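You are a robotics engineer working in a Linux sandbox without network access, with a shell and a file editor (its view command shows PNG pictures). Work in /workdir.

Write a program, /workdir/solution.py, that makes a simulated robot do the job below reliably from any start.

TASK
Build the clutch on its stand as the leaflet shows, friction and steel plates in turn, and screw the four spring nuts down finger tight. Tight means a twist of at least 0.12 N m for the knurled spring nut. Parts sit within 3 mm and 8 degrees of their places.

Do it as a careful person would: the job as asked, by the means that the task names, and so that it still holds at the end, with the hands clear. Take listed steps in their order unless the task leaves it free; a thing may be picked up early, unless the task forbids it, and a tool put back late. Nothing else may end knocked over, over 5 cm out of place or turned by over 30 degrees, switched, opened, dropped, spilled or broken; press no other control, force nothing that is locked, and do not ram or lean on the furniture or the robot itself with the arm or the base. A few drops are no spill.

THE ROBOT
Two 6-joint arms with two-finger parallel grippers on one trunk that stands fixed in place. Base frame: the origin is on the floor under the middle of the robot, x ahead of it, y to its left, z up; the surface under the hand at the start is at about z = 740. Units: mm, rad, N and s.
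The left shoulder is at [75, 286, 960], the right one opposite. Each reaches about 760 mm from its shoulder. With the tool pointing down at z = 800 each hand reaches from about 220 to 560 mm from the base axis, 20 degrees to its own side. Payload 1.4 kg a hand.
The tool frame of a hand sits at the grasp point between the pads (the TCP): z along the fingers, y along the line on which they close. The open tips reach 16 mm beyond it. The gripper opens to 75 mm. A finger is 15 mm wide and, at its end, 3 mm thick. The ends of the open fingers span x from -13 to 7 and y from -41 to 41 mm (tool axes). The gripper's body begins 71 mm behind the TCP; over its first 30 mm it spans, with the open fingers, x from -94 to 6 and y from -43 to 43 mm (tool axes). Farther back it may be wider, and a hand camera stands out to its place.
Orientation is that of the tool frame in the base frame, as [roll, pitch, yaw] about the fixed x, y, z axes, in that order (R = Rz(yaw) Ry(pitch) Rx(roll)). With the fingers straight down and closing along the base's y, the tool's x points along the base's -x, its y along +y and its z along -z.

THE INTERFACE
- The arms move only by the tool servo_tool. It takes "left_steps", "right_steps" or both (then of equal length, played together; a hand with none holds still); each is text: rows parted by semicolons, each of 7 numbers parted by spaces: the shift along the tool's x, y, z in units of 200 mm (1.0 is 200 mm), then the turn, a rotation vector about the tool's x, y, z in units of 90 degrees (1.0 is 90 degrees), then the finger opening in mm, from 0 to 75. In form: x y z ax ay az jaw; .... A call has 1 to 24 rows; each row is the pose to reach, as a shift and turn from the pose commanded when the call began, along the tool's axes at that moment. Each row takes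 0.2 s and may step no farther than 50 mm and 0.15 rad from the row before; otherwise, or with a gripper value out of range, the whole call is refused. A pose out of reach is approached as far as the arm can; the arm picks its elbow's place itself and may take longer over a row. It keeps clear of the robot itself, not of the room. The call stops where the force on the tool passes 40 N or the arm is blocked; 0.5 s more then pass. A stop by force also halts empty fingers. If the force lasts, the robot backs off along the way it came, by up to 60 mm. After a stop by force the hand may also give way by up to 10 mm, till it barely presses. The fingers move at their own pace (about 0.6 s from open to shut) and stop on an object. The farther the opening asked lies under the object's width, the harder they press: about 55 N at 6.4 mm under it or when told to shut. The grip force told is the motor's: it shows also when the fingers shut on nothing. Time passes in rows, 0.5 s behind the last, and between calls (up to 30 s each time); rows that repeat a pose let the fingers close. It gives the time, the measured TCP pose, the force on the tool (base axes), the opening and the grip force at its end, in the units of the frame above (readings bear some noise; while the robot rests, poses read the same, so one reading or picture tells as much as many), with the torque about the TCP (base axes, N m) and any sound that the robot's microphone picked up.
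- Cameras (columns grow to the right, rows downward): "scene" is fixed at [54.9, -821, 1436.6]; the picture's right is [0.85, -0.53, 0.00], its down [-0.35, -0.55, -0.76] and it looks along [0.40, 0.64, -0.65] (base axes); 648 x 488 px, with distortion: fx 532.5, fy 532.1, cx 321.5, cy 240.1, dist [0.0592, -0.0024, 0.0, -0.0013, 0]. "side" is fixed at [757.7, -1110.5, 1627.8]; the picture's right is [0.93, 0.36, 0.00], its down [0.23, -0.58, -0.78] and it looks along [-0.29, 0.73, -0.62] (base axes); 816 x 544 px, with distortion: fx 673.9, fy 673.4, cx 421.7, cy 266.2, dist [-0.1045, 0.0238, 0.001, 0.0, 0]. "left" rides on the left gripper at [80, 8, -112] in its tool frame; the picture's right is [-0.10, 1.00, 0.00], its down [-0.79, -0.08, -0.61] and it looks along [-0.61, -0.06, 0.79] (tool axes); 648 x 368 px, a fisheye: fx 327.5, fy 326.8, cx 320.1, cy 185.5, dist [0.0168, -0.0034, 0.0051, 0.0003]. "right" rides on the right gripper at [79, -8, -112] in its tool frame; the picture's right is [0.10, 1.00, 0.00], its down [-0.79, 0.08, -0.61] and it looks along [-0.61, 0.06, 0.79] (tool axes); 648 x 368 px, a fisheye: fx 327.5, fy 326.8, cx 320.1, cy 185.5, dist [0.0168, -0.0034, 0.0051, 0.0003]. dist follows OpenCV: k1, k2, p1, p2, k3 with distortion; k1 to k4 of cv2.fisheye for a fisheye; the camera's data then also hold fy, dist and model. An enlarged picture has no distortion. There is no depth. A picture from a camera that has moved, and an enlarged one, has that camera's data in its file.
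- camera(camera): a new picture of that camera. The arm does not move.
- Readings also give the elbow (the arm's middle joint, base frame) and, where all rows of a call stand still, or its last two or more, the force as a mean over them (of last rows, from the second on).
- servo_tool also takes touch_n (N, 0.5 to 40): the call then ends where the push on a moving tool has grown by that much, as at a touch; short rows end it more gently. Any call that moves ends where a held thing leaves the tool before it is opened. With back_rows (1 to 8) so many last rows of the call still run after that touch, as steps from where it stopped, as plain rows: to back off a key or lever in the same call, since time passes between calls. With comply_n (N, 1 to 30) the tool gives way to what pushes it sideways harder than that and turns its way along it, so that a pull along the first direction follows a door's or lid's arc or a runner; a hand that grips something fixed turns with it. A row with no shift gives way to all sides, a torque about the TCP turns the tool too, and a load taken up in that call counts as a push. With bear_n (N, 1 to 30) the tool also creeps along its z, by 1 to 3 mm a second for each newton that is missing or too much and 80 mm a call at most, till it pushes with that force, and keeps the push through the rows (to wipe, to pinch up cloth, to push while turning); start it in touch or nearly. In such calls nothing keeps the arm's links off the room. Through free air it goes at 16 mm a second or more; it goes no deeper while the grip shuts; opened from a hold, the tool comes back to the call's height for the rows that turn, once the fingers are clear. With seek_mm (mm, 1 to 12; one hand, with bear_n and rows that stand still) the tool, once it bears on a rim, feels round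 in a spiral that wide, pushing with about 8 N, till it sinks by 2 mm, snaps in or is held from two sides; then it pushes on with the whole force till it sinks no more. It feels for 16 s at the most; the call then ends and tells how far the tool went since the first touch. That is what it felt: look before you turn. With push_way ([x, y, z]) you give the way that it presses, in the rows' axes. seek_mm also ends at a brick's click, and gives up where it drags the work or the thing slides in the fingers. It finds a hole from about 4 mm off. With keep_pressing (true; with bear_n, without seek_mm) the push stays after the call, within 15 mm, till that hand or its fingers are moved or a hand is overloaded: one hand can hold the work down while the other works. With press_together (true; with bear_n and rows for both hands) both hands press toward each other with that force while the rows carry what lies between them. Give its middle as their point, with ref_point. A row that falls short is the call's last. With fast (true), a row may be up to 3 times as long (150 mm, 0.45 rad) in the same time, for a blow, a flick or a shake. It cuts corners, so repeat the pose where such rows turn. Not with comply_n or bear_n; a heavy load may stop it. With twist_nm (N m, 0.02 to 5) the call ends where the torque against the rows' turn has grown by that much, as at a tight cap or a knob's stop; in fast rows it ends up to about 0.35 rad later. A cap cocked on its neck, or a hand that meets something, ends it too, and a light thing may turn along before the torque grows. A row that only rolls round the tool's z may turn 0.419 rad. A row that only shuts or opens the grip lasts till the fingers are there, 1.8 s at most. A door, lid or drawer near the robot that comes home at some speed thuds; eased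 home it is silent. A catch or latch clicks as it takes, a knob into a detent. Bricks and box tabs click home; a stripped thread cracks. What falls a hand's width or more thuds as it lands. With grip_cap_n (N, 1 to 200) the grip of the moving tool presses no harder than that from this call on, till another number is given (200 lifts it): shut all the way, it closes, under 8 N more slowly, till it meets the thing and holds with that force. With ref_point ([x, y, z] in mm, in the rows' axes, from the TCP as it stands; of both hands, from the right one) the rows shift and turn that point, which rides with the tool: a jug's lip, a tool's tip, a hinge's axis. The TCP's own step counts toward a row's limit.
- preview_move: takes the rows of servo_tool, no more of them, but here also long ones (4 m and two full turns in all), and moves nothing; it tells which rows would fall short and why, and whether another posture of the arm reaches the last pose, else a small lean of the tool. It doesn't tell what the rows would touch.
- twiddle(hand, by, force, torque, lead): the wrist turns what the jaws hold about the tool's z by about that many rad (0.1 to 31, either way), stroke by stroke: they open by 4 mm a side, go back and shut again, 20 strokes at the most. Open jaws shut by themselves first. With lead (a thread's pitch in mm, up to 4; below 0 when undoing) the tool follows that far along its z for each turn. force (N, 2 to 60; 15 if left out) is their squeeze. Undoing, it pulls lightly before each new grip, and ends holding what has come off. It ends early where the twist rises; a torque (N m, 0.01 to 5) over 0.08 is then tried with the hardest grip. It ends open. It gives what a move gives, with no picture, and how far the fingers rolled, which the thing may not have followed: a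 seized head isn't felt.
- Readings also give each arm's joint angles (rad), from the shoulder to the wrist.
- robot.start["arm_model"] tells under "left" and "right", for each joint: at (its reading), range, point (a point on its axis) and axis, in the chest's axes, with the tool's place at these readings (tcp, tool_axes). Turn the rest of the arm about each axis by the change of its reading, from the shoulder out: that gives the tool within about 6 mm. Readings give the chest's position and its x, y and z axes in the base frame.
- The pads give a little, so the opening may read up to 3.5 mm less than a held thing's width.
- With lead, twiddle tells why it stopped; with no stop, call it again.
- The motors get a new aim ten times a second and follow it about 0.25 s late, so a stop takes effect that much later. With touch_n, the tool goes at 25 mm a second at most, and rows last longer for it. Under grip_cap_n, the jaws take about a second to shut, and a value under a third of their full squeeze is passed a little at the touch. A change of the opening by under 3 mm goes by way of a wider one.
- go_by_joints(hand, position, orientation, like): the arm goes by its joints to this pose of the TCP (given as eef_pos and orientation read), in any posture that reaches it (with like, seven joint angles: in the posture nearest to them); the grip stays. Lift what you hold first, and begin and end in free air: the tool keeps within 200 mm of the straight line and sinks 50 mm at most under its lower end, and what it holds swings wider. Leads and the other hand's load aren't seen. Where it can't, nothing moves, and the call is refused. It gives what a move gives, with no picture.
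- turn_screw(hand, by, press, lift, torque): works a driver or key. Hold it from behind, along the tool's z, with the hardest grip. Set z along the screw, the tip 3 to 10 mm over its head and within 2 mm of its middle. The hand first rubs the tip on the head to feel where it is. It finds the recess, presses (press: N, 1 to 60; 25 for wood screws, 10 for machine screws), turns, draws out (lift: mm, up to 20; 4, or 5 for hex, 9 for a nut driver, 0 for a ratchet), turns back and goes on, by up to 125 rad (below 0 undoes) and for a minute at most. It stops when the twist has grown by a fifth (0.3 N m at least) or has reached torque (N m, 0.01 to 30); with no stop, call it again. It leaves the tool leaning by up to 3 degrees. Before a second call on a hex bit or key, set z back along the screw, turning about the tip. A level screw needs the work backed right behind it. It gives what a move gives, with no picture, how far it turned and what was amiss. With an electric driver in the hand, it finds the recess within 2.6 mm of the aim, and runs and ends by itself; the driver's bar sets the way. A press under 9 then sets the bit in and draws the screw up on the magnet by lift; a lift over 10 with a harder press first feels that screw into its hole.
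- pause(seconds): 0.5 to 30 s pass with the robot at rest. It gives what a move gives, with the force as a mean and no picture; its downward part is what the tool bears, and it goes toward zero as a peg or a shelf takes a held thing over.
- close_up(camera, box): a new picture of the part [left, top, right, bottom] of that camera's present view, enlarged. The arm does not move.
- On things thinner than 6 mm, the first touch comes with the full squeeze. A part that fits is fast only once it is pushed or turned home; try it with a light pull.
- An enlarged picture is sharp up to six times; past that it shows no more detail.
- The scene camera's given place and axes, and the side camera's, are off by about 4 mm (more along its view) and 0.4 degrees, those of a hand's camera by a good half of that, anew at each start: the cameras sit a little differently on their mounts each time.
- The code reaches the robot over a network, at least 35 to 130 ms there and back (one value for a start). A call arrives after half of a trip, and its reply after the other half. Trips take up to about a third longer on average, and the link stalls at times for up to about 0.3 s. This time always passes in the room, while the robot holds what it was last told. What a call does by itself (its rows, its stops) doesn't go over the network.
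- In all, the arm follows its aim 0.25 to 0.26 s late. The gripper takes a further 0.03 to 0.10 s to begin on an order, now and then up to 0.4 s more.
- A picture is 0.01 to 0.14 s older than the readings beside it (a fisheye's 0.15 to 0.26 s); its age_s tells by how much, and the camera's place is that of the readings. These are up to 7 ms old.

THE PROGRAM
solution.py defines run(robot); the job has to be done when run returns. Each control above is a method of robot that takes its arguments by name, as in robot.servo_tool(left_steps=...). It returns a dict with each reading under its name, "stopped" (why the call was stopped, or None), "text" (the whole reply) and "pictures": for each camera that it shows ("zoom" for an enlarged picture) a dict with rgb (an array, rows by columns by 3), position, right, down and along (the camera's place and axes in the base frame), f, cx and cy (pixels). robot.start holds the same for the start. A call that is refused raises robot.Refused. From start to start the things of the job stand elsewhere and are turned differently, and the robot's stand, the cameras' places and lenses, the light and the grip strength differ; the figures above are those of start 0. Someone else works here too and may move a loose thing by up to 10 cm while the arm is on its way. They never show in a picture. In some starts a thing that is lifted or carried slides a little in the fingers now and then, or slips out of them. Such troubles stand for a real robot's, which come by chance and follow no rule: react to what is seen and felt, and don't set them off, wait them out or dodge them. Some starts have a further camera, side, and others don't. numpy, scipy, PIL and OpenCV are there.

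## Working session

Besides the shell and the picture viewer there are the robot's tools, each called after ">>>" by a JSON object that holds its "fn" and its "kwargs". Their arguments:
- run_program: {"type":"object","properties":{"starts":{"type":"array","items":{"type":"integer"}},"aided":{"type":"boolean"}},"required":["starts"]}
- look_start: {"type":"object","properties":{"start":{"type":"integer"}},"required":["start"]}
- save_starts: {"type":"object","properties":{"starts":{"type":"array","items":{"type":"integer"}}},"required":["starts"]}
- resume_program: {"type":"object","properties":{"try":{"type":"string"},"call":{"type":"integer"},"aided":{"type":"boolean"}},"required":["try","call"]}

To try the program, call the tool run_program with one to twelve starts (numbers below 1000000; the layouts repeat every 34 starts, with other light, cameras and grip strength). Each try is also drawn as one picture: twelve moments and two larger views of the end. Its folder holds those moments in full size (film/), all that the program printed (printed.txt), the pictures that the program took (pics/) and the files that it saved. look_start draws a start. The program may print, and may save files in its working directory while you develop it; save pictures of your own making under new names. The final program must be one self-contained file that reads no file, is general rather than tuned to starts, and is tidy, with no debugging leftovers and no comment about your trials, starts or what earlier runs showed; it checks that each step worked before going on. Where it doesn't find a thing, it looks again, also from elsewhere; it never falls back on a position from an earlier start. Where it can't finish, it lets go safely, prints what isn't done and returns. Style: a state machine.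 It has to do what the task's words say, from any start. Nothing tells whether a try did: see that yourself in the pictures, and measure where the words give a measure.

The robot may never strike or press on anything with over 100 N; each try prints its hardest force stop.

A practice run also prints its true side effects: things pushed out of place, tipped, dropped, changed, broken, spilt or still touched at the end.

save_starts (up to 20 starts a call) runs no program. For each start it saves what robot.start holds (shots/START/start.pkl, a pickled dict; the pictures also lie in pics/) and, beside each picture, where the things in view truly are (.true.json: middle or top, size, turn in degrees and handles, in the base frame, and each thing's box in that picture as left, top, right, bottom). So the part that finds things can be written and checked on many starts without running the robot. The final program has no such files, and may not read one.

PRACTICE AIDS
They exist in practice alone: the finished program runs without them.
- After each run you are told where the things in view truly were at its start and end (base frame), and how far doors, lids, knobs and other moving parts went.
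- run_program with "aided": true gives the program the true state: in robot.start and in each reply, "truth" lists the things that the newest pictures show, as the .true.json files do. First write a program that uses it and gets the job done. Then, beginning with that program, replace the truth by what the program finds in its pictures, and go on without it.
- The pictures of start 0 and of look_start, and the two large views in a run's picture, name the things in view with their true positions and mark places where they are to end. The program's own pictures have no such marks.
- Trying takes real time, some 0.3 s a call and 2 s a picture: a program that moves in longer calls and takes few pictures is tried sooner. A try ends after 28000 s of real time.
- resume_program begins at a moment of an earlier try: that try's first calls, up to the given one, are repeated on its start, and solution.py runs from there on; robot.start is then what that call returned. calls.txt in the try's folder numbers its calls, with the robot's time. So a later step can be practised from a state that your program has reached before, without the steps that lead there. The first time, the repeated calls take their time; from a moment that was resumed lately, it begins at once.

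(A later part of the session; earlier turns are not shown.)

```bash
cd /workdir; cat src/a_geometry.py src/b_shapes.py
```

```text
from copy import copy
from enum import Enum, auto

import cv2
import numpy as np
from numpy.linalg import inv, norm
from scipy.optimize import least_squares
from scipy.spatial import ConvexHull
from scipy.spatial.transform import Rotation

# ---------------------------------------------------------------------------
# Geometry. Lengths are in mm and poses are 4 x 4 matrices. The work is done in
# the stand's frame: its origin is on the shaft's axis, at the top of the red base.
# ---------------------------------------------------------------------------

DEG = np.pi / 180
EX, EY, EZ = np.eye(3)
ORIGIN = np.eye(4)


def unit(v):
    return v / np.maximum(norm(v, axis=-1, keepdims=True), 1e-12)


def rot(vector):
    return Rotation.from_rotvec(np.array(vector, float)).as_matrix()


def rotvec(R):
    return Rotation.from_matrix(np.array(R)).as_rotvec()


def pose(place=(0, 0, 0), R=np.eye(3)):
    T = np.eye(4)
    T[:3, :3], T[:3, 3] = R, place
    return T


def spin(degrees):
    return pose(R=rot(EZ * degrees * DEG))


def raised(T, height):
    return pose(EZ * height) @ T


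def turned(T, degrees, centre):
    """T turned about the upright line through centre."""
    return pose(centre) @ spin(degrees) @ pose(-centre) @ T


def carry(T, points):
    return np.asarray(points, float) @ T[:3, :3].T + T[:3, 3]


def nudged(T, step):
    """T shifted by step[:3] and turned about its own origin by step[3:]."""
    return pose(T[:3, 3] + step[:3], rot(step[3:]) @ T[:3, :3])


def step_to(A, B):
    """The step that nudges A into B."""
    return np.r_[B[:3, 3] - A[:3, 3], rotvec(B[:3, :3] @ A[:3, :3].T)]


def yaw_of(T):
    return np.arctan2(T[1, 0] - T[0, 1], T[0, 0] + T[1, 1]) / DEG


def tilt_of(T):
    return np.arccos(np.clip(T[2, 2], -1, 1)) / DEG


def wrap(angle, period=360):
    return (angle + period / 2) % period - period / 2


def hand_pose(place, yaw=0, tilt=0, lean=0):
    """Fingers down; tilt swings the tips away from the camera, about the closing line."""
    R = rot(EZ * yaw * DEG) @ rot(-EY * tilt * DEG) @ rot(EX * lean * DEG)
    return pose(place, R @ np.diag([-1.0, 1, -1]))


class Chain:
    """Kinematics of one arm, for many joint vectors at once."""

    JOINTS = [0, 1, 3, 4, 5, 6]

    def __init__(self, model, chest):
        self.zero = np.array(model["at"])[self.JOINTS]
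        self.low, self.high = np.array(model["range"])[self.JOINTS].T
        self.points = np.array(model["point"])[self.JOINTS] + chest
        self.axes = unit(np.array(model["axis"])[self.JOINTS])
        self.home = pose(np.array(model["tcp"]) + chest, rot(rotvec(np.array(model["tool_axes"]).T)))
        self.twists = np.zeros((6, 4, 4))
        for twist, axis, point in zip(self.twists, self.axes, self.points):
            twist[:3, :3] = np.cross(np.eye(3), axis)
            twist[:3, 3] = np.cross(point, axis)

    def frames(self, q):
        """Tool poses, and a point and the direction of each joint's axis."""
        turn = (np.atleast_2d(q) - self.zero)[..., None, None]
        links = np.eye(4) + np.sin(turn) * self.twists + (1 - np.cos(turn)) * (self.twists @ self.twists)
        for j in range(1, 6):
            links[:, j] = links[:, j - 1] @ links[:, j]
        points = np.einsum("njab,jb->nja", links[..., :3, :3], self.points) + links[..., :3, 3]
        axes = np.einsum("njab,jb->nja", links[..., :3, :3], self.axes)
        return links[:, 5] @ self.home, points, axes

    def tool(self, q):
        T = self.frames(q)[0]
        return T if np.ndim(q) > 1 else T[0]

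    def guess(self, targets):
        wrist = targets[:, :3, 3] - 190 * targets[:, :3, 2] - self.points[0]
        q = np.tile([0, 0.6, 1.2, 1.3, np.pi / 2, 0], (len(targets), 1))
        q[:, 0] = np.arctan2(wrist[:, 1], wrist[:, 0])
        heading = np.arctan2(-targets[:, 0, 1], targets[:, 1, 1])
        q[:, 5] = np.clip(wrap(q[:, 0] - heading, 2 * np.pi), self.low[5], self.high[5])
        return q

    def solve(self, targets, seed=None):
        """Joint vectors for the tool poses, and which of them reach their pose."""
        q = self.guess(targets) if seed is None else np.array(np.broadcast_to(seed, (len(targets), 6)))
        todo = np.arange(len(q))
        for _ in range(40):
            T, points, axes = self.frames(q[todo])
            turn = rotvec(targets[todo, :3, :3] @ T[:, :3, :3].transpose(0, 2, 1))
            error = np.c_[targets[todo, :3, 3] - T[:, :3, 3], 200 * turn]
            J = np.concatenate([np.cross(axes, T[:, None, :3, 3] - points), 200 * axes], 2)
            step = np.linalg.solve(J @ J.transpose(0, 2, 1) + 9 * np.eye(6), J @ error[..., None])[..., 0]
            step /= np.maximum(1, np.abs(step).max(1, keepdims=True) / 0.35)
            q[todo] = np.clip(q[todo] + step, self.low, self.high)
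            todo = todo[np.abs(error).max(1) > 0.02]
            if not len(todo):
                break
        reached = np.ones(len(q), bool)
        reached[todo] = False
        return q, reached


# ---------------------------------------------------------------------------
# Shapes: what each thing looks like, as rings and convex blocks about its z.
# ---------------------------------------------------------------------------

def ring(inner, outer, bottom, top, x=0, y=0):
    return x, y, inner, outer, bottom, top


def tube(inner, outer, bottom, top, chamfer, countersink):
    """Two rings that make one with its outer and inner rims broken."""
    low = max(chamfer, countersink)
    return [ring(inner, outer, bottom + low, top - low), ring(inner + countersink, outer - chamfer, bottom, top)]


def block(*layers):
    """Corners of a convex block from its rectangles (z, x from, x to, half width in y)."""
    return np.array([(x, y, z) for z, x0, x1, w in layers for x in (x0, x1) for y in (-w, w)], float)


def cuboid(x, y, half_x, half_y, bottom, top):
    return block(*[(z, x - half_x, x + half_x, half_y) for z in (bottom, top)]) + y * EY


def around(count, corners, first=0):
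    return [carry(spin(first + 360 * k / count), corners) for k in range(count)]


def alone(shape):
    return [(shape, ORIGIN)]


class Shape:
    """Gives the edges that an eye sees of a solid, and tells what the solid hides."""

    SKIN = 0.15

    def __init__(self, rings=(), blocks=(), circles=(), lines=(), spacing=2.0):
        self.rings, self.spacing = np.array(rings, float).reshape(-1, 6), spacing
        circles, lines, faces = list(circles), list(lines), []
        for x, y, inner, outer, bottom, top in self.rings:
            circles += [(x, y, r, z) for r in (inner, outer) if r for z in (bottom, top)]
        for corners in blocks:
            hull = ConvexHull(corners)
            faces.append(np.unique(hull.equations.round(5), axis=0))
            for i, j in np.ndindex(hull.neighbors.shape):
                k = hull.neighbors[i, j]
                if k > i and hull.equations[i, :3] @ hull.equations[k, :3] < 0.97:
                    lines.append(corners[np.delete(hull.simplices[i], j)])
        most = max(map(len, faces), default=1)
        self.faces = np.array([np.resize(f, (most, 4)) for f in faces]).reshape(-1, most, 4)
        pieces = [self.circle(*c) for c in circles] + [self.line(*ends) for ends in lines]
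        self.creases = np.vstack(pieces)

    def circle(self, x, y, radius, z):
        a = np.linspace(0, 2 * np.pi, int(2 * np.pi * radius / self.spacing) + 4, endpoint=False)
        c, s, o = np.cos(a), np.sin(a), 0 * a
        return np.c_[x + radius * c, y + radius * s, z + o, -s, c, o]

    def line(self, a, b):
        a, b = np.array(a, float), np.array(b, float)
        count = int(round(norm(b - a) / self.spacing))
        along = (np.arange(count)[:, None] + 0.5) / max(count, 1)
        return np.c_[a + along * (b - a), np.tile(unit(b - a), (count, 1))]

    def edges(self, eye):
        """Points and tangents of the edges in view of the eye, in the shape's frame."""
        pieces = [self.creases]
        for x, y, _, radius, bottom, top in self.rings:
            dx, dy = eye[:2] - (x, y)
            if np.hypot(dx, dy) > 1.05 * radius:
                for side in (-1, 1):
                    a = np.arctan2(dy, dx) + side * np.arccos(radius / np.hypot(dx, dy))
                    foot = x + radius * np.cos(a), y + radius * np.sin(a)
                    pieces.append(self.line((*foot, bottom), (*foot, top)))
        edges = np.vstack(pieces)
        edges = edges[~self.hides(eye, edges[:, :3])]
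        return edges[:, :3], edges[:, 3:]

    def hides(self, eye, points, skin=SKIN):
        """Which points the solid, shrunk by skin, hides from the eye."""
        way = eye - points + 1e-7
        x, y, inner, outer, bottom, top = self.rings.T[..., None]
        px, py, flat = points[:, 0] - x, points[:, 1] - y, (way[:, :2] ** 2).sum(1)
        nearest = -(px * way[:, 0] + py * way[:, 1]) / flat
        miss = px ** 2 + py ** 2 - nearest ** 2 * flat
        wall = np.sqrt(np.maximum((outer - skin) ** 2 - miss, 0) / flat)
        bore = np.sqrt(np.maximum((inner > 0) * (inner + skin) ** 2 - miss, 0) / flat)
        a, b = (bottom + skin - points[:, 2]) / way[:, 2], (top - skin - points[:, 2]) / way[:, 2]
        enter = np.maximum(np.maximum(np.minimum(a, b), nearest - wall), 0)
        leave = np.minimum(np.minimum(np.maximum(a, b), nearest + wall), 1)
        hidden = ((leave > enter) & ((enter < nearest - bore) | (leave > nearest + bore))).any(0)
        if len(self.faces):
            rate = self.faces[..., :3] @ way.T
            cross = -(self.faces[..., :3] @ points.T + self.faces[..., 3:] + skin) / rate
            enter = np.where(rate < 0, cross, 0).max(1)
            hidden |= (np.where(rate > 0, cross, 1).min(1) > np.maximum(enter, 0)).any(0)
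        return hidden


class Coil:
    """Gives the edges that an eye sees of a wire wound about z, whose heights are given after so many turns."""

    def __init__(self, radius, wire, turns, heights):
        t = np.linspace(0, turns[-1], 240)
        self.core = np.c_[radius * np.cos(2 * np.pi * t), radius * np.sin(2 * np.pi * t), np.interp(t, turns, heights)]
        self.wire, self.along = wire, unit(np.gradient(self.core, axis=0))

    def edges(self, eye):
        side = self.wire * unit(np.cross(self.along, eye - self.core))
        points = np.vstack([self.core + side, self.core - side])
        to_core = self.core - points[:, None]
        ahead = (to_core @ unit(eye - points)[..., None])[..., 0]
        seen = ~((ahead > 1.5 * self.wire) & ((to_core ** 2).sum(2) - ahead ** 2 < 1.1 * self.wire ** 2)).any(1)
        return points[seen], np.vstack([self.along] * 2)[seen]


def finger_shape():
    """The finger on the tool's +y side as the hand camera sees it, with its pad at y = 0."""
    layers = [(15.5, -2.25, 6, 2.55), (13, -7.25, 6.5, 2.75), (0, -19, 6.5, 5), (-12, -25.5, 6.5, 7),
              (-30, -38.5, 6.5, 14.5), (-48, -50.5, 6.5, 22)]
    corners = [np.array([(x, y, z) for x in (x0, x1) for y in (0, t)], float) for z, x0, x1, t in layers]
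    pairs = list(zip(corners, corners[1:]))
    shape = Shape(blocks=[np.vstack(pair) for pair in pairs], spacing=1)
    lines = [(a[3], b[3]) for a, b in pairs] + [(a[0], b[0]) for a, b in pairs[:4]]
    lines += [corners[0][ends] for ends in ([2, 3], [0, 2], [0, 1])]
    shape.creases = np.vstack([shape.line(*ends) for ends in lines])
    return shape


def basket_shape():
    def half(side):
        layers = (8.1, 0, 0), (26.5, 0, 0), (29, 2.5, 1.5)
        return np.array([(x, side * y, z) for z, cut, thin in layers for x, y in (
            (51.4 + thin, 0), (55.15, 0), (49.7 + thin + cut / 5, 13.4 - cut), (53.15 + cut / 5, 14.1 - cut))])
    rivets = [(33.1 * np.cos(a), 33.1 * np.sin(a), 4, 8.6) for a in np.arange(8) * np.pi / 4]
    return Shape([ring(13.5, 58.8, 0, 5.3), ring(13.5, 16, 5.3, 18.3), ring(16, 54.9, 5.3, 8.1)],
                 around(8, half(1), 22.5) + around(8, half(-1), 22.5), rivets, spacing=2.5)


def hub_shape():
    posts = [ring(0, *size, *post) for post in POSTS for size in ((4.5, 16.5, 40.75), (3, 42.25, 52.25))]
    teeth = around(12, block((3.75, 33, 38.3, 3.75), (14.75, 33, 38.3, 3.75), (18.5, 33, 35, 0.3)))
    square = around(4, [(6.5, -6.5, 16.5), (6.5, 6.5, 16.5)])
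    return Shape([ring(0, 49.75, 0, 3.75), ring(32, 34, 3.75, 18.5), ring(0, 32, 3.75, 16.5)] + posts,
                 teeth, lines=square, spacing=2.5)


def steel_plate_shape():
    tooth = block(*[(z, x, x, half) for x, half in ((36.4, 4.4), (39.7, 5)) for z in (0, 1.6)])
    shape = Shape([ring(39.4, 49.3, 0, 1.6)], around(12, tooth, 15))
    x, y = shape.creases[:, :2].T
    seams = (abs(np.hypot(x, y) - 39.6) < 0.45) & (abs(wrap(np.arctan2(y, x) / DEG, 30)) > 7.7)
    shape.creases = shape.creases[~seams]
    return shape


def pressure_plate_shape():
    return Shape([ring(9, 49.2, 0, 7), ring(14.9, 17.4, 7, 16.9), ring(9, 14.9, 7, 12.1)],
                 around(4, block((7, 30.1, 46.4, 1.25), (8.2, 30.1, 46.4, 1.25))),
                 [(*post, 5.3, 7) for post in POSTS])


class Kind:
    """A sort of part. Its origin is the middle of its underside.

    period: the turn in degrees after which it looks alike, 0 if it is round.
    grip: its width between the pads, the height of the pinch, and how far the fingertips
    reach below the pinch. bulk: rings that enclose it. detail: its shape from close by.
    turns: those about its axis that are hard to tell apart.
    """

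    def __init__(self, name, shape, period, grip, bulk=None, detail=None, turns=(0,)):
        self.name, self.shape, self.period = name, shape, period
        self.detail, self.turns = alone(detail or shape), turns
        self.width, self.pinch, self.reach = grip
        self.bulk = shape.rings * (1, 1, 0, 1, 1, 1) if bulk is None else np.array(bulk, float)
        self.radius, self.height = self.bulk[:, 3].max(), self.bulk[:, 5].max()
        self.large = self.radius > 30
        self.grain = 1 if self.large else 0.5
        a = np.arange(16) * np.pi / 8
        self.skin = np.vstack([np.c_[x + r * np.cos(a), y + r * np.sin(a), z + 0 * a]
                               for x, y, _, r, *ends in self.bulk[:3] for z in np.linspace(*ends, 2 if self.large else 5)])


POSTS = [(18.75, 18.75), (18.75, -18.75), (-18.75, 18.75), (-18.75, -18.75)]
PITCH = 1  # of the studs on the hub's posts
FINGER = finger_shape()
PALM = Shape(blocks=[block((-100, -94, 10, 75), (-53, -94, 10, 75))])
SHELF = 0, 0, 164, 434, 798, 860  # the robot's own shelf, on which its arms stand, in its base frame
TRUNK = Shape(blocks=[cuboid(*np.add(SHELF, (0, 0, 6, 6, 0, 0)))], spacing=100)
STAND = Shape(
    [ring(0, 20.8, 0, 10), ring(0, 8.4, 10, 29.7)],
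    [block((-12, -60.65, 60.65, 60.65), (0, -59.85, 59.85, 59.85)),
     block((29.7, -5.9, 5.9, 5.9), (38.6, -5.9, 5.9, 5.9), (42.5, -3.1, 3.1, 3.1))],
    spacing=3)

# The stand's board, with the rails, pegs and block that are made to hold the parts.
BOARD_TOP, TABLE_TOP, RAIL_TOP = -16, -26, -9.5
BOARD = -65.5, 0, 161, 440, TABLE_TOP, BOARD_TOP
BLOCK = -188, -112.5, 14.5, 14.5, BOARD_TOP, -3
RAILS = [(x, y + side, 51, 3.2, BOARD_TOP, RAIL_TOP) for side in (-26, 26)
         for x, y in ((14.5, 215), (14.5, 360), (-142.5, 360), (14.5, -360), (-142.5, -360))]
PEGS = [ring(0, 4, BOARD_TOP, RAIL_TOP, -120, y) for y in (-66.5, -22, 22, 66.5)]
PEDESTAL = ring(0, 14, BOARD_TOP, -9, -187.5, 112.5)
TRAY = Shape(PEGS, [cuboid(*box) for box in [BOARD, BLOCK] + RAILS], [(*BLOCK[:2], 6, BLOCK[5])], spacing=3)

BUSH = Kind("bush", Shape(tube(8.9, 12.06, 0, 18.1, 1, 0.7), spacing=1), 0, (24, 11, 6))
BASKET = Kind("basket", basket_shape(), 45, (32, 15, 4.5),
              [ring(0, 58.5, 0, 6.5), ring(0, 16, 0, 18.3), ring(51, 55.2, 0, 29)])
WASHER = Kind("thrust washer", Shape([ring(9, 16, 0, 1.9)], spacing=1), 0, (32, 1, 4))
HUB = Kind("hub", hub_shape(), 90, (62, 34, 9),
           [ring(0, 49.75, 0, 3.75), ring(0, 38.3, 0, 18.5)]
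           + [ring(0, radius, 0, top, *post) for post in POSTS for radius, top in ((4.5, 41), (3, 52.5))])
FRICTION_PLATE = Kind(
    "friction plate", Shape([ring(39.8, 49.5, 0, 3)], around(8, block((0.7, 48.5, 54.9, 6), (2.5, 48.5, 54.9, 6)))),
    45, (9.75, 1.5, 4.5), [ring(39.8, 55, 0, 3)])
STEEL_PLATE = Kind("steel plate", steel_plate_shape(), 30, (13, 0.8, 4.2), [ring(36.3, 49.5, 0, 2)], turns=(0, 15))
PRESSURE_PLATE = Kind("pressure plate", pressure_plate_shape(), 90, (35, 14.5, 4.5),
                      [ring(0, 49.5, 0, 6), ring(0, 17.5, 0, 17)])
BEARING = Kind(
    "release bearing",
    Shape(tube(6.05, 14, 0, 8, 0.35, 0.4), circles=[(0, 0, r, z) for r in (8.25, 12) for z in (0, 8)], spacing=1),
    0, (28, 6, 3.5))
SPRING = Kind("spring", Shape([ring(5.45, 7.3, 0.7, 19.3)], spacing=0.8), 0, (14.6, 10.5, 5.5), [ring(0, 7.3, 0, 20)],
              Coil(6.5, 0.9, (0, 0.3, 5.3, 5.6), (0.9, 0.9, 19.1, 19.1)), range(0, 360, 30))
NUT = Kind("spring nut", Shape(tube(2.6, 8, 0, 11.8, 0.6, 0.6), spacing=0.8), 0, (16, 7.5, 5))
PIN = Kind("lifter pin", Shape([ring(0, 5.65, 0, 10.2), ring(0, 9, 10.2, 18.3)], spacing=0.8), 0, (18, 15, 4))
PLATES = FRICTION_PLATE, STEEL_PLATE


def fingers(opening):
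    side = pose(EY * opening / 2)
    return [(FINGER, side), (FINGER, np.diag([1.0, -1, 1, 1]) @ side)]
```

```bash
cd /workdir; cat src/c_vision.py src/d_arm.py
```

```text
# ---------------------------------------------------------------------------
# Vision: fitting shapes to the edges in a picture.
# ---------------------------------------------------------------------------

def eye_of(picture):
    axes = np.array([picture["right"], picture["down"], picture["along"]], float).T
    return pose(picture["position"], rot(rotvec(axes)))


class View:
    """An undistorted picture and the pose of its camera.

    Solids may stand in the way: the hand, blockers that are roughly known, and neighbours
    that are known exactly.
    """

    def __init__(self, picture, eye, hand):
        self.eye, self.hand, self.blockers, self.neighbours = eye, hand, [], []
        self.f, self.centre = picture["f"], np.array([picture["cx"], picture["cy"]])
        self.rgb = cv2.GaussianBlur(picture["rgb"].astype(np.float32), (0, 0), 0.8)
        self.tone = 8 * np.sqrt(self.rgb + 6)
        self.size = np.array(self.rgb.shape[1::-1])
        self.maps, self.traces = {}, []

    def project(self, points):
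        local = (np.atleast_2d(points) - self.eye[:3, 3]) @ self.eye[:3, :3]
        return self.f * local[:, :2] / np.maximum(local[:, 2:], 1e-3) + self.centre

    def rays(self, pixels):
        flat = (np.atleast_2d(pixels) - self.centre) / self.f
        return np.c_[flat, np.ones(len(flat))] @ self.eye[:3, :3].T

    def at_height(self, pixels, z):
        rays = self.rays(pixels)
        return self.eye[:3, 3] + rays * (z - self.eye[2, 3]) / np.minimum(rays[:, 2:], -1e-3)

    def scale(self, point):
        """Pixels to the mm at a point."""
        return self.f / max((point - self.eye[:3, 3]) @ self.eye[:3, 2], 1)

    def inside(self, pixels, margin=4):
        return ((pixels > margin) & (pixels < self.size - 1 - margin)).all(1)

    def shows(self, points, others=()):
        seen = self.inside(self.project(points))
        for solids, skin in ((self.hand + self.blockers, -1.2), (self.neighbours + list(others), Shape.SKIN)):
            for shape, T in solids:
                back = inv(T)
                seen[seen] = ~shape.hides(carry(back, self.eye[:3, 3]), carry(back, points[seen]), skin)
        return seen

    def silhouette(self, points):
        """The mask of the convex hull of the points."""
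        mask = np.zeros(self.size[::-1], np.uint8)
        return cv2.fillConvexPoly(mask, cv2.convexHull(self.project(points).clip(-9999, 9999).astype(np.int32)), 1) > 0

    def sample(self, image, pixels):
        pixels = pixels.astype(np.float32)
        return cv2.remap(image, pixels[..., 0], pixels[..., 1], cv2.INTER_LINEAR, borderMode=cv2.BORDER_REPLICATE)

    def trace(self, body, T):
        """Points on the edges in view of a body at T, and points just ahead of them, in the body's frame.

        For a body of many shapes, this is worked out only once for poses that look nearly alike.
        """
        for known, pixels, pairs in self.traces:
            if known is body and np.abs(self.project(carry(T, pairs[0])) - pixels).max() < 7:
                return pairs
        solids, pairs = [(shape, T @ local) for shape, local in body], []
        for k, (shape, place) in enumerate(solids):
            edge, tangent = shape.edges(carry(inv(place), self.eye[:3, 3]))
            seen = self.shows(carry(place, edge), solids[:k] + solids[k + 1:])
            pairs.append(carry(body[k][1], [edge[seen], edge[seen] + 0.01 * tangent[seen]]))
        pairs = np.concatenate(pairs, 1)
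        if len(body) > 2 and pairs.size:
            self.traces.append((body, self.project(carry(T, pairs[0])), pairs))
        return pairs

    def outline(self, body, T):
        """Edges in view of a body (shapes with their poses in its frame) at T: points, pixels, normals."""
        points, ahead = carry(T, self.trace(body, T))
        pixels = self.project(points)
        along = unit(self.project(ahead) - pixels)
        return points, pixels, np.c_[along[:, 1], -along[:, 0]]

    def nearest_edges(self, pixels, normals, reach):
        """Along each normal: the offset of the likeliest edge, and its strength."""
        span = int(np.ceil(reach)) + 2
        steps = np.arange(-span, span + 1)
        line = pixels[:, None] + steps[:, None] * normals[:, None]
        aside = 1.5 * normals[:, None, ::-1] * (1, -1)
        profile = sum(self.sample(self.tone, line + k * aside) for k in (-1, 0, 1)) / 3
        slope = norm(profile[:, 2:] - profile[:, :-2], axis=2)
        a, b, c = slope[:, :-2], slope[:, 1:-1], slope[:, 2:]
        strength = b / (b + 12) * ((b >= a) & (b >= c) & (b > 2.5))
        best = (strength * np.exp(-1.5 * (steps[2:-2] / reach) ** 2)).argmax(1)
        a, b, c, strength = (m[np.arange(len(best)), best] for m in (a, b, c, strength))
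        return steps[2:-2][best] + 0.5 * (a - c) / np.minimum(a - 2 * b + c, -1e-6) * (strength > 0), strength

    def edge_maps(self, shrink):
        """For eight directions, how strong an edge runs near each pixel of the shrunken picture."""
        if shrink not in self.maps:
            small = cv2.resize(self.tone, None, fx=1 / shrink, fy=1 / shrink, interpolation=cv2.INTER_AREA)
            gx, gy = cv2.Sobel(small, -1, 1, 0) / 4, cv2.Sobel(small, -1, 0, 1) / 4
            maps = np.array([norm(np.cos(a) * gx + np.sin(a) * gy, axis=2) for a in np.arange(8) * np.pi / 8])
            maps = np.maximum(maps - 0.7 * np.roll(maps, 4, 0) - 1, 0)
            self.maps[shrink] = np.array([cv2.GaussianBlur(m / (m + 12), (0, 0), 0.9) for m in maps], np.float32)
        return self.maps[shrink]


class Fit:
    """A pose found in a picture; match tells how well the shape's edges are borne out."""

    def __init__(self, T, match=0.0, count=0):
        self.T, self.match, self.count = T, match, count


def refine(view, body, T, expected, doubt, reaches):
    """Draws the body's edges onto the picture's edges. doubt: mm along and degrees about x, y, z."""
    prior = np.diag(1 / (np.array(doubt, float) * [1, 1, 1, DEG, DEG, DEG]) ** 2)
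    for reach in reaches:
        points, pixels, normals = view.outline(body, T)
        if len(points) < 12:
            return Fit(T)
        offset, strength = view.nearest_edges(pixels, normals, reach)
        local, goal = carry(inv(T), points), pixels + offset[:, None] * normals
        for width in np.maximum(0.7, reach * np.array([0.7, 0.5, 0.4, 0.3])):
            points = carry(T, local)
            pixels = view.project(points)
            depth = (points - view.eye[:3, 3]) @ view.eye[:3, 2]
            pull = np.c_[view.f * normals, -(normals * (pixels - view.centre)).sum(1)] @ view.eye[:3, :3].T
            pull /= depth[:, None]
            error, J = ((pixels - goal) * normals).sum(1), np.c_[pull, np.cross(points - T[:3, 3], pull)]
            weight = strength / (1 + (error / width) ** 2) ** 2 * min(1, 150 / len(error)) / width ** 2
            slope = J.T @ (weight * error) + prior @ step_to(expected, T)
            T = nudged(T, -np.linalg.solve(J.T @ (J * weight[:, None]) + prior, slope))
    return Fit(T, float(np.mean(strength * np.exp(-0.5 * error ** 2))), len(error))


def scan(view, body, guesses, span, grain, peaks=1):
    """Slides each guess over the picture by up to span mm, in steps of grain mm; best first."""
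    scale = view.scale(guesses[0][:3, 3])
    shrink = max(1.0, round(2 * grain * scale) / 2)
    reach = int(np.ceil(span * scale / shrink))
    maps = np.pad(view.edge_maps(shrink), ((0, 0), (reach + 1,) * 2, (reach + 1,) * 2))
    windows = np.lib.stride_tricks.sliding_window_view(maps, (2 * reach + 1,) * 2, (1, 2))
    results = []
    for T in guesses:
        _, pixels, normals = view.outline(body, T)
        if len(pixels) < 12:
            continue
        some = slice(None, None, len(pixels) // 400 + 1)
        u, v = np.round((pixels[some] + 0.5) / shrink + 0.5).astype(int).T
        direction = np.round(np.arctan2(normals[some, 1], normals[some, 0]) * 8 / np.pi).astype(int) % 8
        score = windows[direction, v, u].mean(0)
        for _ in range(peaks):
            row, column = np.unravel_index(score.argmax(), score.shape)
            middle = view.project(T[:3, 3]) + shrink * np.array([column - reach, row - reach])
            place = view.eye[:3, 3] + view.rays(middle)[0] * view.f / view.scale(T[:3, 3])
            results.append(Fit(pose(place, T[:3, :3]), score.max(), len(pixels)))
            score[max(row - 2, 0):row + 3, max(column - 2, 0):column + 3] = 0
    return sorted(results, key=lambda fit: -fit.match)


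def best_of(fits):
    return max(fits, key=lambda fit: fit.match)


def locate(view, body, expected, doubt, span, turns=(0,), grain=0.8, tries=5):
    """Finds a body within span mm across the line of sight, and within its doubt in depth."""
    sight = unit(expected[:3, 3] - view.eye[:3, 3])
    depths = np.arange(-(doubt[2] // 1.5), doubt[2] // 1.5 + 1) * 2.5
    guesses = [pose(sight * depth) @ expected @ spin(turn) for depth in depths for turn in turns]
    starts = [fit.T for fit in scan(view, body, guesses, span, grain, 2)[:tries]] or [expected]
    fit = best_of(refine(view, body, T, pose(expected[:3, 3], T[:3, :3]), doubt, (7, 4, 2.5)) for T in starts)
    return refine(view, body, fit.T, expected @ spin(yaw_of(inv(expected) @ fit.T)), doubt, (3, 2, 2))


# ---------------------------------------------------------------------------
# One arm: soft joints with friction, read at the motors, and a camera on the hand.
# ---------------------------------------------------------------------------

class Trouble(Exception):
    """A step did not work out."""


class Unreachable(Trouble):
    """The arm can't get to a pose, and has not tried."""


class Arm:
    FRICTION = np.array([0.33, 0.9, 0.8, 0.7, 0.45, 0.4]) * DEG  # how far each joint trails its aim
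    QUIVER = np.array([0.35, 0.9, -0.75, 0.6, 0.45, 0.4]) * DEG  # a wobble that frees the joints of it
    BACKLASH = np.array([0.14, 0, 0, 0, 0, 0.08]) * DEG          # how far each link trails its motor
    SWING = 2, 2, 1.7, 1.4, 1.1, 0.7, 0
    WIDE = 140, 0, 507, 367

    def __init__(self, robot, side):
        start = robot.start
        self.robot, self.side = robot, side
        self.chain = Chain(start["arm_model"][side], np.array(start["chest position"]))
        self.q = self.chain.zero
        self.play, self.sag = np.zeros(6), np.zeros(6)
        self.read(start)
        self.aim = self.q.copy()
        self.jaw = float(np.clip(self.opening, 0, 75))
        self.offsets = np.zeros(6)
        self.calibrated = self.frame = pose((-480, 0, -766))
        picture = start["pictures"].get(side) or robot.camera(camera=side)["pictures"][side]
        self.mount = inv(self.chain.tool(self.q)) @ eye_of(picture)
        self.lens = picture["f"], np.array([picture["cx"], picture["cy"]]), np.array(picture["rgb"].shape[1::-1])

    def read(self, reply):
        R = Rotation.from_euler("xyz", reply[self.side + "_orientation"]).as_matrix()
        rough = np.array(reply[self.side + "_joint angles"])[Chain.JOINTS]
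        q, reached = self.chain.solve(pose(reply[self.side + "_eef_pos"], R)[None], rough)
        q = q[0] if reached[0] and np.abs(q[0] - rough).max() < DEG else rough
        self.play = np.clip(self.play - (q - self.q), -self.BACKLASH, self.BACKLASH)
        self.q = q
        self.opening = reply[self.side + "_opening"]
        self.squeeze = reply[self.side + "_gripper_force"]
        self.force = np.array(reply[self.side + "_ft_force"])
        self.torque = np.array(reply[self.side + "_ft_torque"])

    @property
    def links(self):
        return self.q + self.play

    @property
    def tool(self):
        return self.tool_at(self.links)

    def tool_at(self, links):
        return self.frame @ self.chain.tool(links + self.offsets)

    def span(self, point):
        """The level vector from the arm's base to the point."""
        return (point - carry(self.frame, self.chain.points[0])) * (1, 1, 0)

    def bearing(self, point):
        dx, dy, _ = self.span(point)
        return np.arctan2(dy, dx) / DEG

    def solve(self, targets, seed=None):
        """Link angles that bring the true tool to the targets, and the degrees to spare at the limits."""
        targets = inv(self.frame) @ np.array(targets).reshape(-1, 4, 4)
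        q, reached = self.chain.solve(targets, None if seed is None else seed + self.offsets)
        q -= self.offsets
        elbow = self.chain.frames(q)[1][:, 1:4]
        bend = np.arccos((unit(elbow[:, 1] - elbow[:, 0]) * unit(elbow[:, 2] - elbow[:, 1])).sum(1).clip(-1, 1))
        spare = np.minimum(np.minimum(q - self.chain.low, self.chain.high - q).min(1) / DEG - 3, bend / DEG - 22)
        return q, np.where(reached, spare, -90)

    def angles_for(self, targets):
        for seed in (self.links, None):
            q, spare = self.solve(targets, seed)
            if spare.min() > -2:
                return q
        raise Unreachable("a pose is out of reach")

    def send(self, aims, jaws=None, **options):
        """Plays joint aims as rows, splitting steps that are too long. Tells why it stopped, if it did."""
        jaws = np.broadcast_to(self.jaw if jaws is None else np.clip(jaws, 0, 75), len(aims))
        limit = np.array([47, 0.14]) * (3 if options.get("fast") else 1)
        rows, last = [], self.aim
        for aim, jaw in zip(aims, jaws):
            count = 1
            while True:
                piece = np.linspace(last, aim, count + 1)
                T = self.chain.tool(piece)
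                step = inv(T[:-1]) @ T[1:]
                length = max(norm(step[:, :3, 3], axis=1).max() / limit[0],
                             norm(rotvec(step[:, :3, :3]), axis=1).max() / limit[1])
                if length <= 1:
                    break
                count = max(count + 1, int(count * length))
            rows += [(q, jaw) for q in piece[1:]]
            last = aim
        for first in range(0, len(rows), 24):
            batch = rows[first:first + 24]
            steps = inv(self.chain.tool(self.aim)) @ self.chain.tool(np.array([q for q, _ in batch]))
            numbers = np.c_[steps[:, :3, 3] / 200, rotvec(steps[:, :3, :3]) / (np.pi / 2), [j for _, j in batch]]
            text = "; ".join(" ".join("%.6f" % x for x in row) for row in numbers)
            reply = self.robot.servo_tool(**{self.side + "_steps": text}, **options)
            self.read(reply)
            self.aim, self.jaw = batch[-1]
            stopped = reply["stopped"] or ("out of reach" in reply["text"] and "out of reach")
            if stopped:
                self.aim = self.q.copy()
                return stopped
        return None

    def move(self, aims, jaws=None, **options):
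        stopped = self.send(aims, jaws, **options)
        if stopped:
            raise Trouble(stopped)

    def grip(self, jaw, **options):
        self.move([self.aim] * 2, jaw, **options)

    def line(self, target, count):
        """Link angles along the straight line to target."""
        start = self.tool
        return self.angles_for([nudged(start, step_to(start, target) * k / count) for k in range(1, count + 1)])

    def rush(self, path, jaw=None):
        """Goes along the link angles to within a few mm, aiming beyond each by the joints' friction."""
        path = np.array(path)
        ways = np.clip(np.diff(np.vstack([self.links, path]), axis=0) / (0.5 * DEG), -1, 1)
        self.move(np.repeat(path + self.sag + ways * self.FRICTION, 2, axis=0), jaw)

    def quiver(self, path, jaw=None):
        """Goes along the link angles, one to a row, with a wobble that dies away at the end."""
        swing = np.r_[np.full(len(path), self.SWING[0]), self.SWING]
        swing[-2::-2] *= -1
        path = np.vstack([path] + [path[-1]] * len(self.SWING))
        self.move(path + self.sag + swing[:, None] * self.QUIVER, jaw)
        self.play = np.zeros(6)

    def glide(self, target, jaw=None, pace=10):
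        """Goes straight toward target, and tells how far from it the tool came to rest."""
        self.quiver(self.line(target, int(np.clip(norm(target[:3, 3] - self.tool[:3, 3]) / pace + 1, 1, 16))), jaw)
        return self.tool[:3, 3] - target[:3, 3]

    def settle(self, target, within=(0.8, 1.0), jaw=None, tries=4, gain=0.6):
        """Comes to within so many mm, level and in height, of a target in free air."""
        goal = self.angles_for([target])[0]
        for _ in range(tries):
            long_way = norm(target[:3, 3] - self.tool[:3, 3]) > 8
            miss = self.glide(target, jaw)
            if norm(miss) > 50:
                raise Trouble("something is in the hand's way")
            self.aim = self.aim - (0.9 if norm(miss) > 5 else 0.25 if long_way else gain) * (goal - self.links)
            if norm(miss[:2]) < within[0] and abs(miss[2]) < within[1]:
                break
        return miss

    def nodded(self, links, height):
        """The link angles after the shoulder alone has raised the tool by height."""
        reach = norm(self.span(self.tool_at(links)[:3, 3])) - 20
        return links - np.eye(6)[1] * height / reach

    def poised(self, tool, height):
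        """The pose from which a dip by height leads to the tool pose."""
        return self.tool_at(self.nodded(self.angles_for([tool])[0], height))

    def dip(self, depth, slack=True):
        """Lowers the tool by the shoulder alone, so that friction holds the other joints where they are."""
        before = self.tool[2, 3]
        first = self.aim + np.eye(6)[1] * self.FRICTION[1] * slack
        self.move(np.linspace(first, self.nodded(first, -depth), 5))
        return before - self.tool[2, 3]

    def sink(self, height):
        """Dips the tool to a height, or till it rests on something. Tells how far above that height it is."""
        self.dip(max(self.tool[2, 3] - height - 1.2, 0))
        if self.tool[2, 3] > height + 1:
            self.dip(min(self.tool[2, 3] - height + 0.5, 4), False)
        return self.tool[2, 3] - height

    def lower(self, target):
        """Goes straight down to target, stage by stage and with no wobble, as far as nothing holds the tool up."""
        path = self.line(target, int(max(self.tool[2, 3] - target[2, 3], 0) / 6) + 1)
        ways = np.clip((path[-1] - self.links) / (0.5 * DEG), -1, 1)
        for q in path:
            self.move([q + self.sag + ways * self.FRICTION] * 2)
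            if self.tool[2, 3] > self.tool_at(q)[2, 3] + 7:
                break

    def ease(self):
        """Takes the shoulder's push off what the tool rests on, without raising the tool."""
        aim = self.aim.copy()
        aim[1] = min(aim[1], self.q[1] + self.sag[1] + self.FRICTION[1] / 2)
        self.move([aim] * 2)

    def arc(self, start, centre, angle, pace):
        """Joint aims that swing the tool from start about the upright line through centre, pace degrees a row."""
        angles = np.linspace(0, angle, max(int(np.ceil(abs(angle) / pace)), 1) + 1)
        path = self.angles_for([turned(start, a, centre) for a in angles])
        return list(path + np.clip(np.gradient(path, axis=0) / (0.4 * DEG), -1, 1) * self.FRICTION)

    def look(self, point=None, radius=None):
        """An enlarged picture of the ball about point, or of the middle of the camera's view."""
        tool = self.tool
        eye, box = tool @ self.mount, self.WIDE
        if point is not None:
            f, centre, size = self.lens
            local = carry(inv(eye), point)
            middle = centre + f * np.arctan2(norm(local[:2]), local[2]) * unit(local[:2])
            half = np.clip(f * np.arctan(radius / norm(local)), 54, size[1] / 2 - 1)
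            middle = np.clip(middle, half, size - 1 - half)
            box = np.r_[middle - half, middle + half]
        picture = self.robot.close_up(camera=self.side, box=[int(x) for x in box])["pictures"]["zoom"]
        hand = [(shape, tool @ T) for shape, T in fingers(self.opening) + alone(PALM)]
        return View(picture, eye, hand + [(TRUNK, self.frame)])

    def find_fingers(self):
        """Learns from the open fingers' outline how the camera sits on the hand."""
        view = self.look()
        view.eye, view.hand, body = self.mount, [], fingers(75)
        rough = scan(view, body, [ORIGIN], 7, 0.5)[0]
        fit = refine(view, body, rough.T, ORIGIN, [3, 3, 3, 0.3, 0.3, 0.3], (6, 4, 3, 2, 2))
        if fit.match > 0.4:
            self.mount = inv(fit.T) @ self.mount
        return fit.match > 0.4
```

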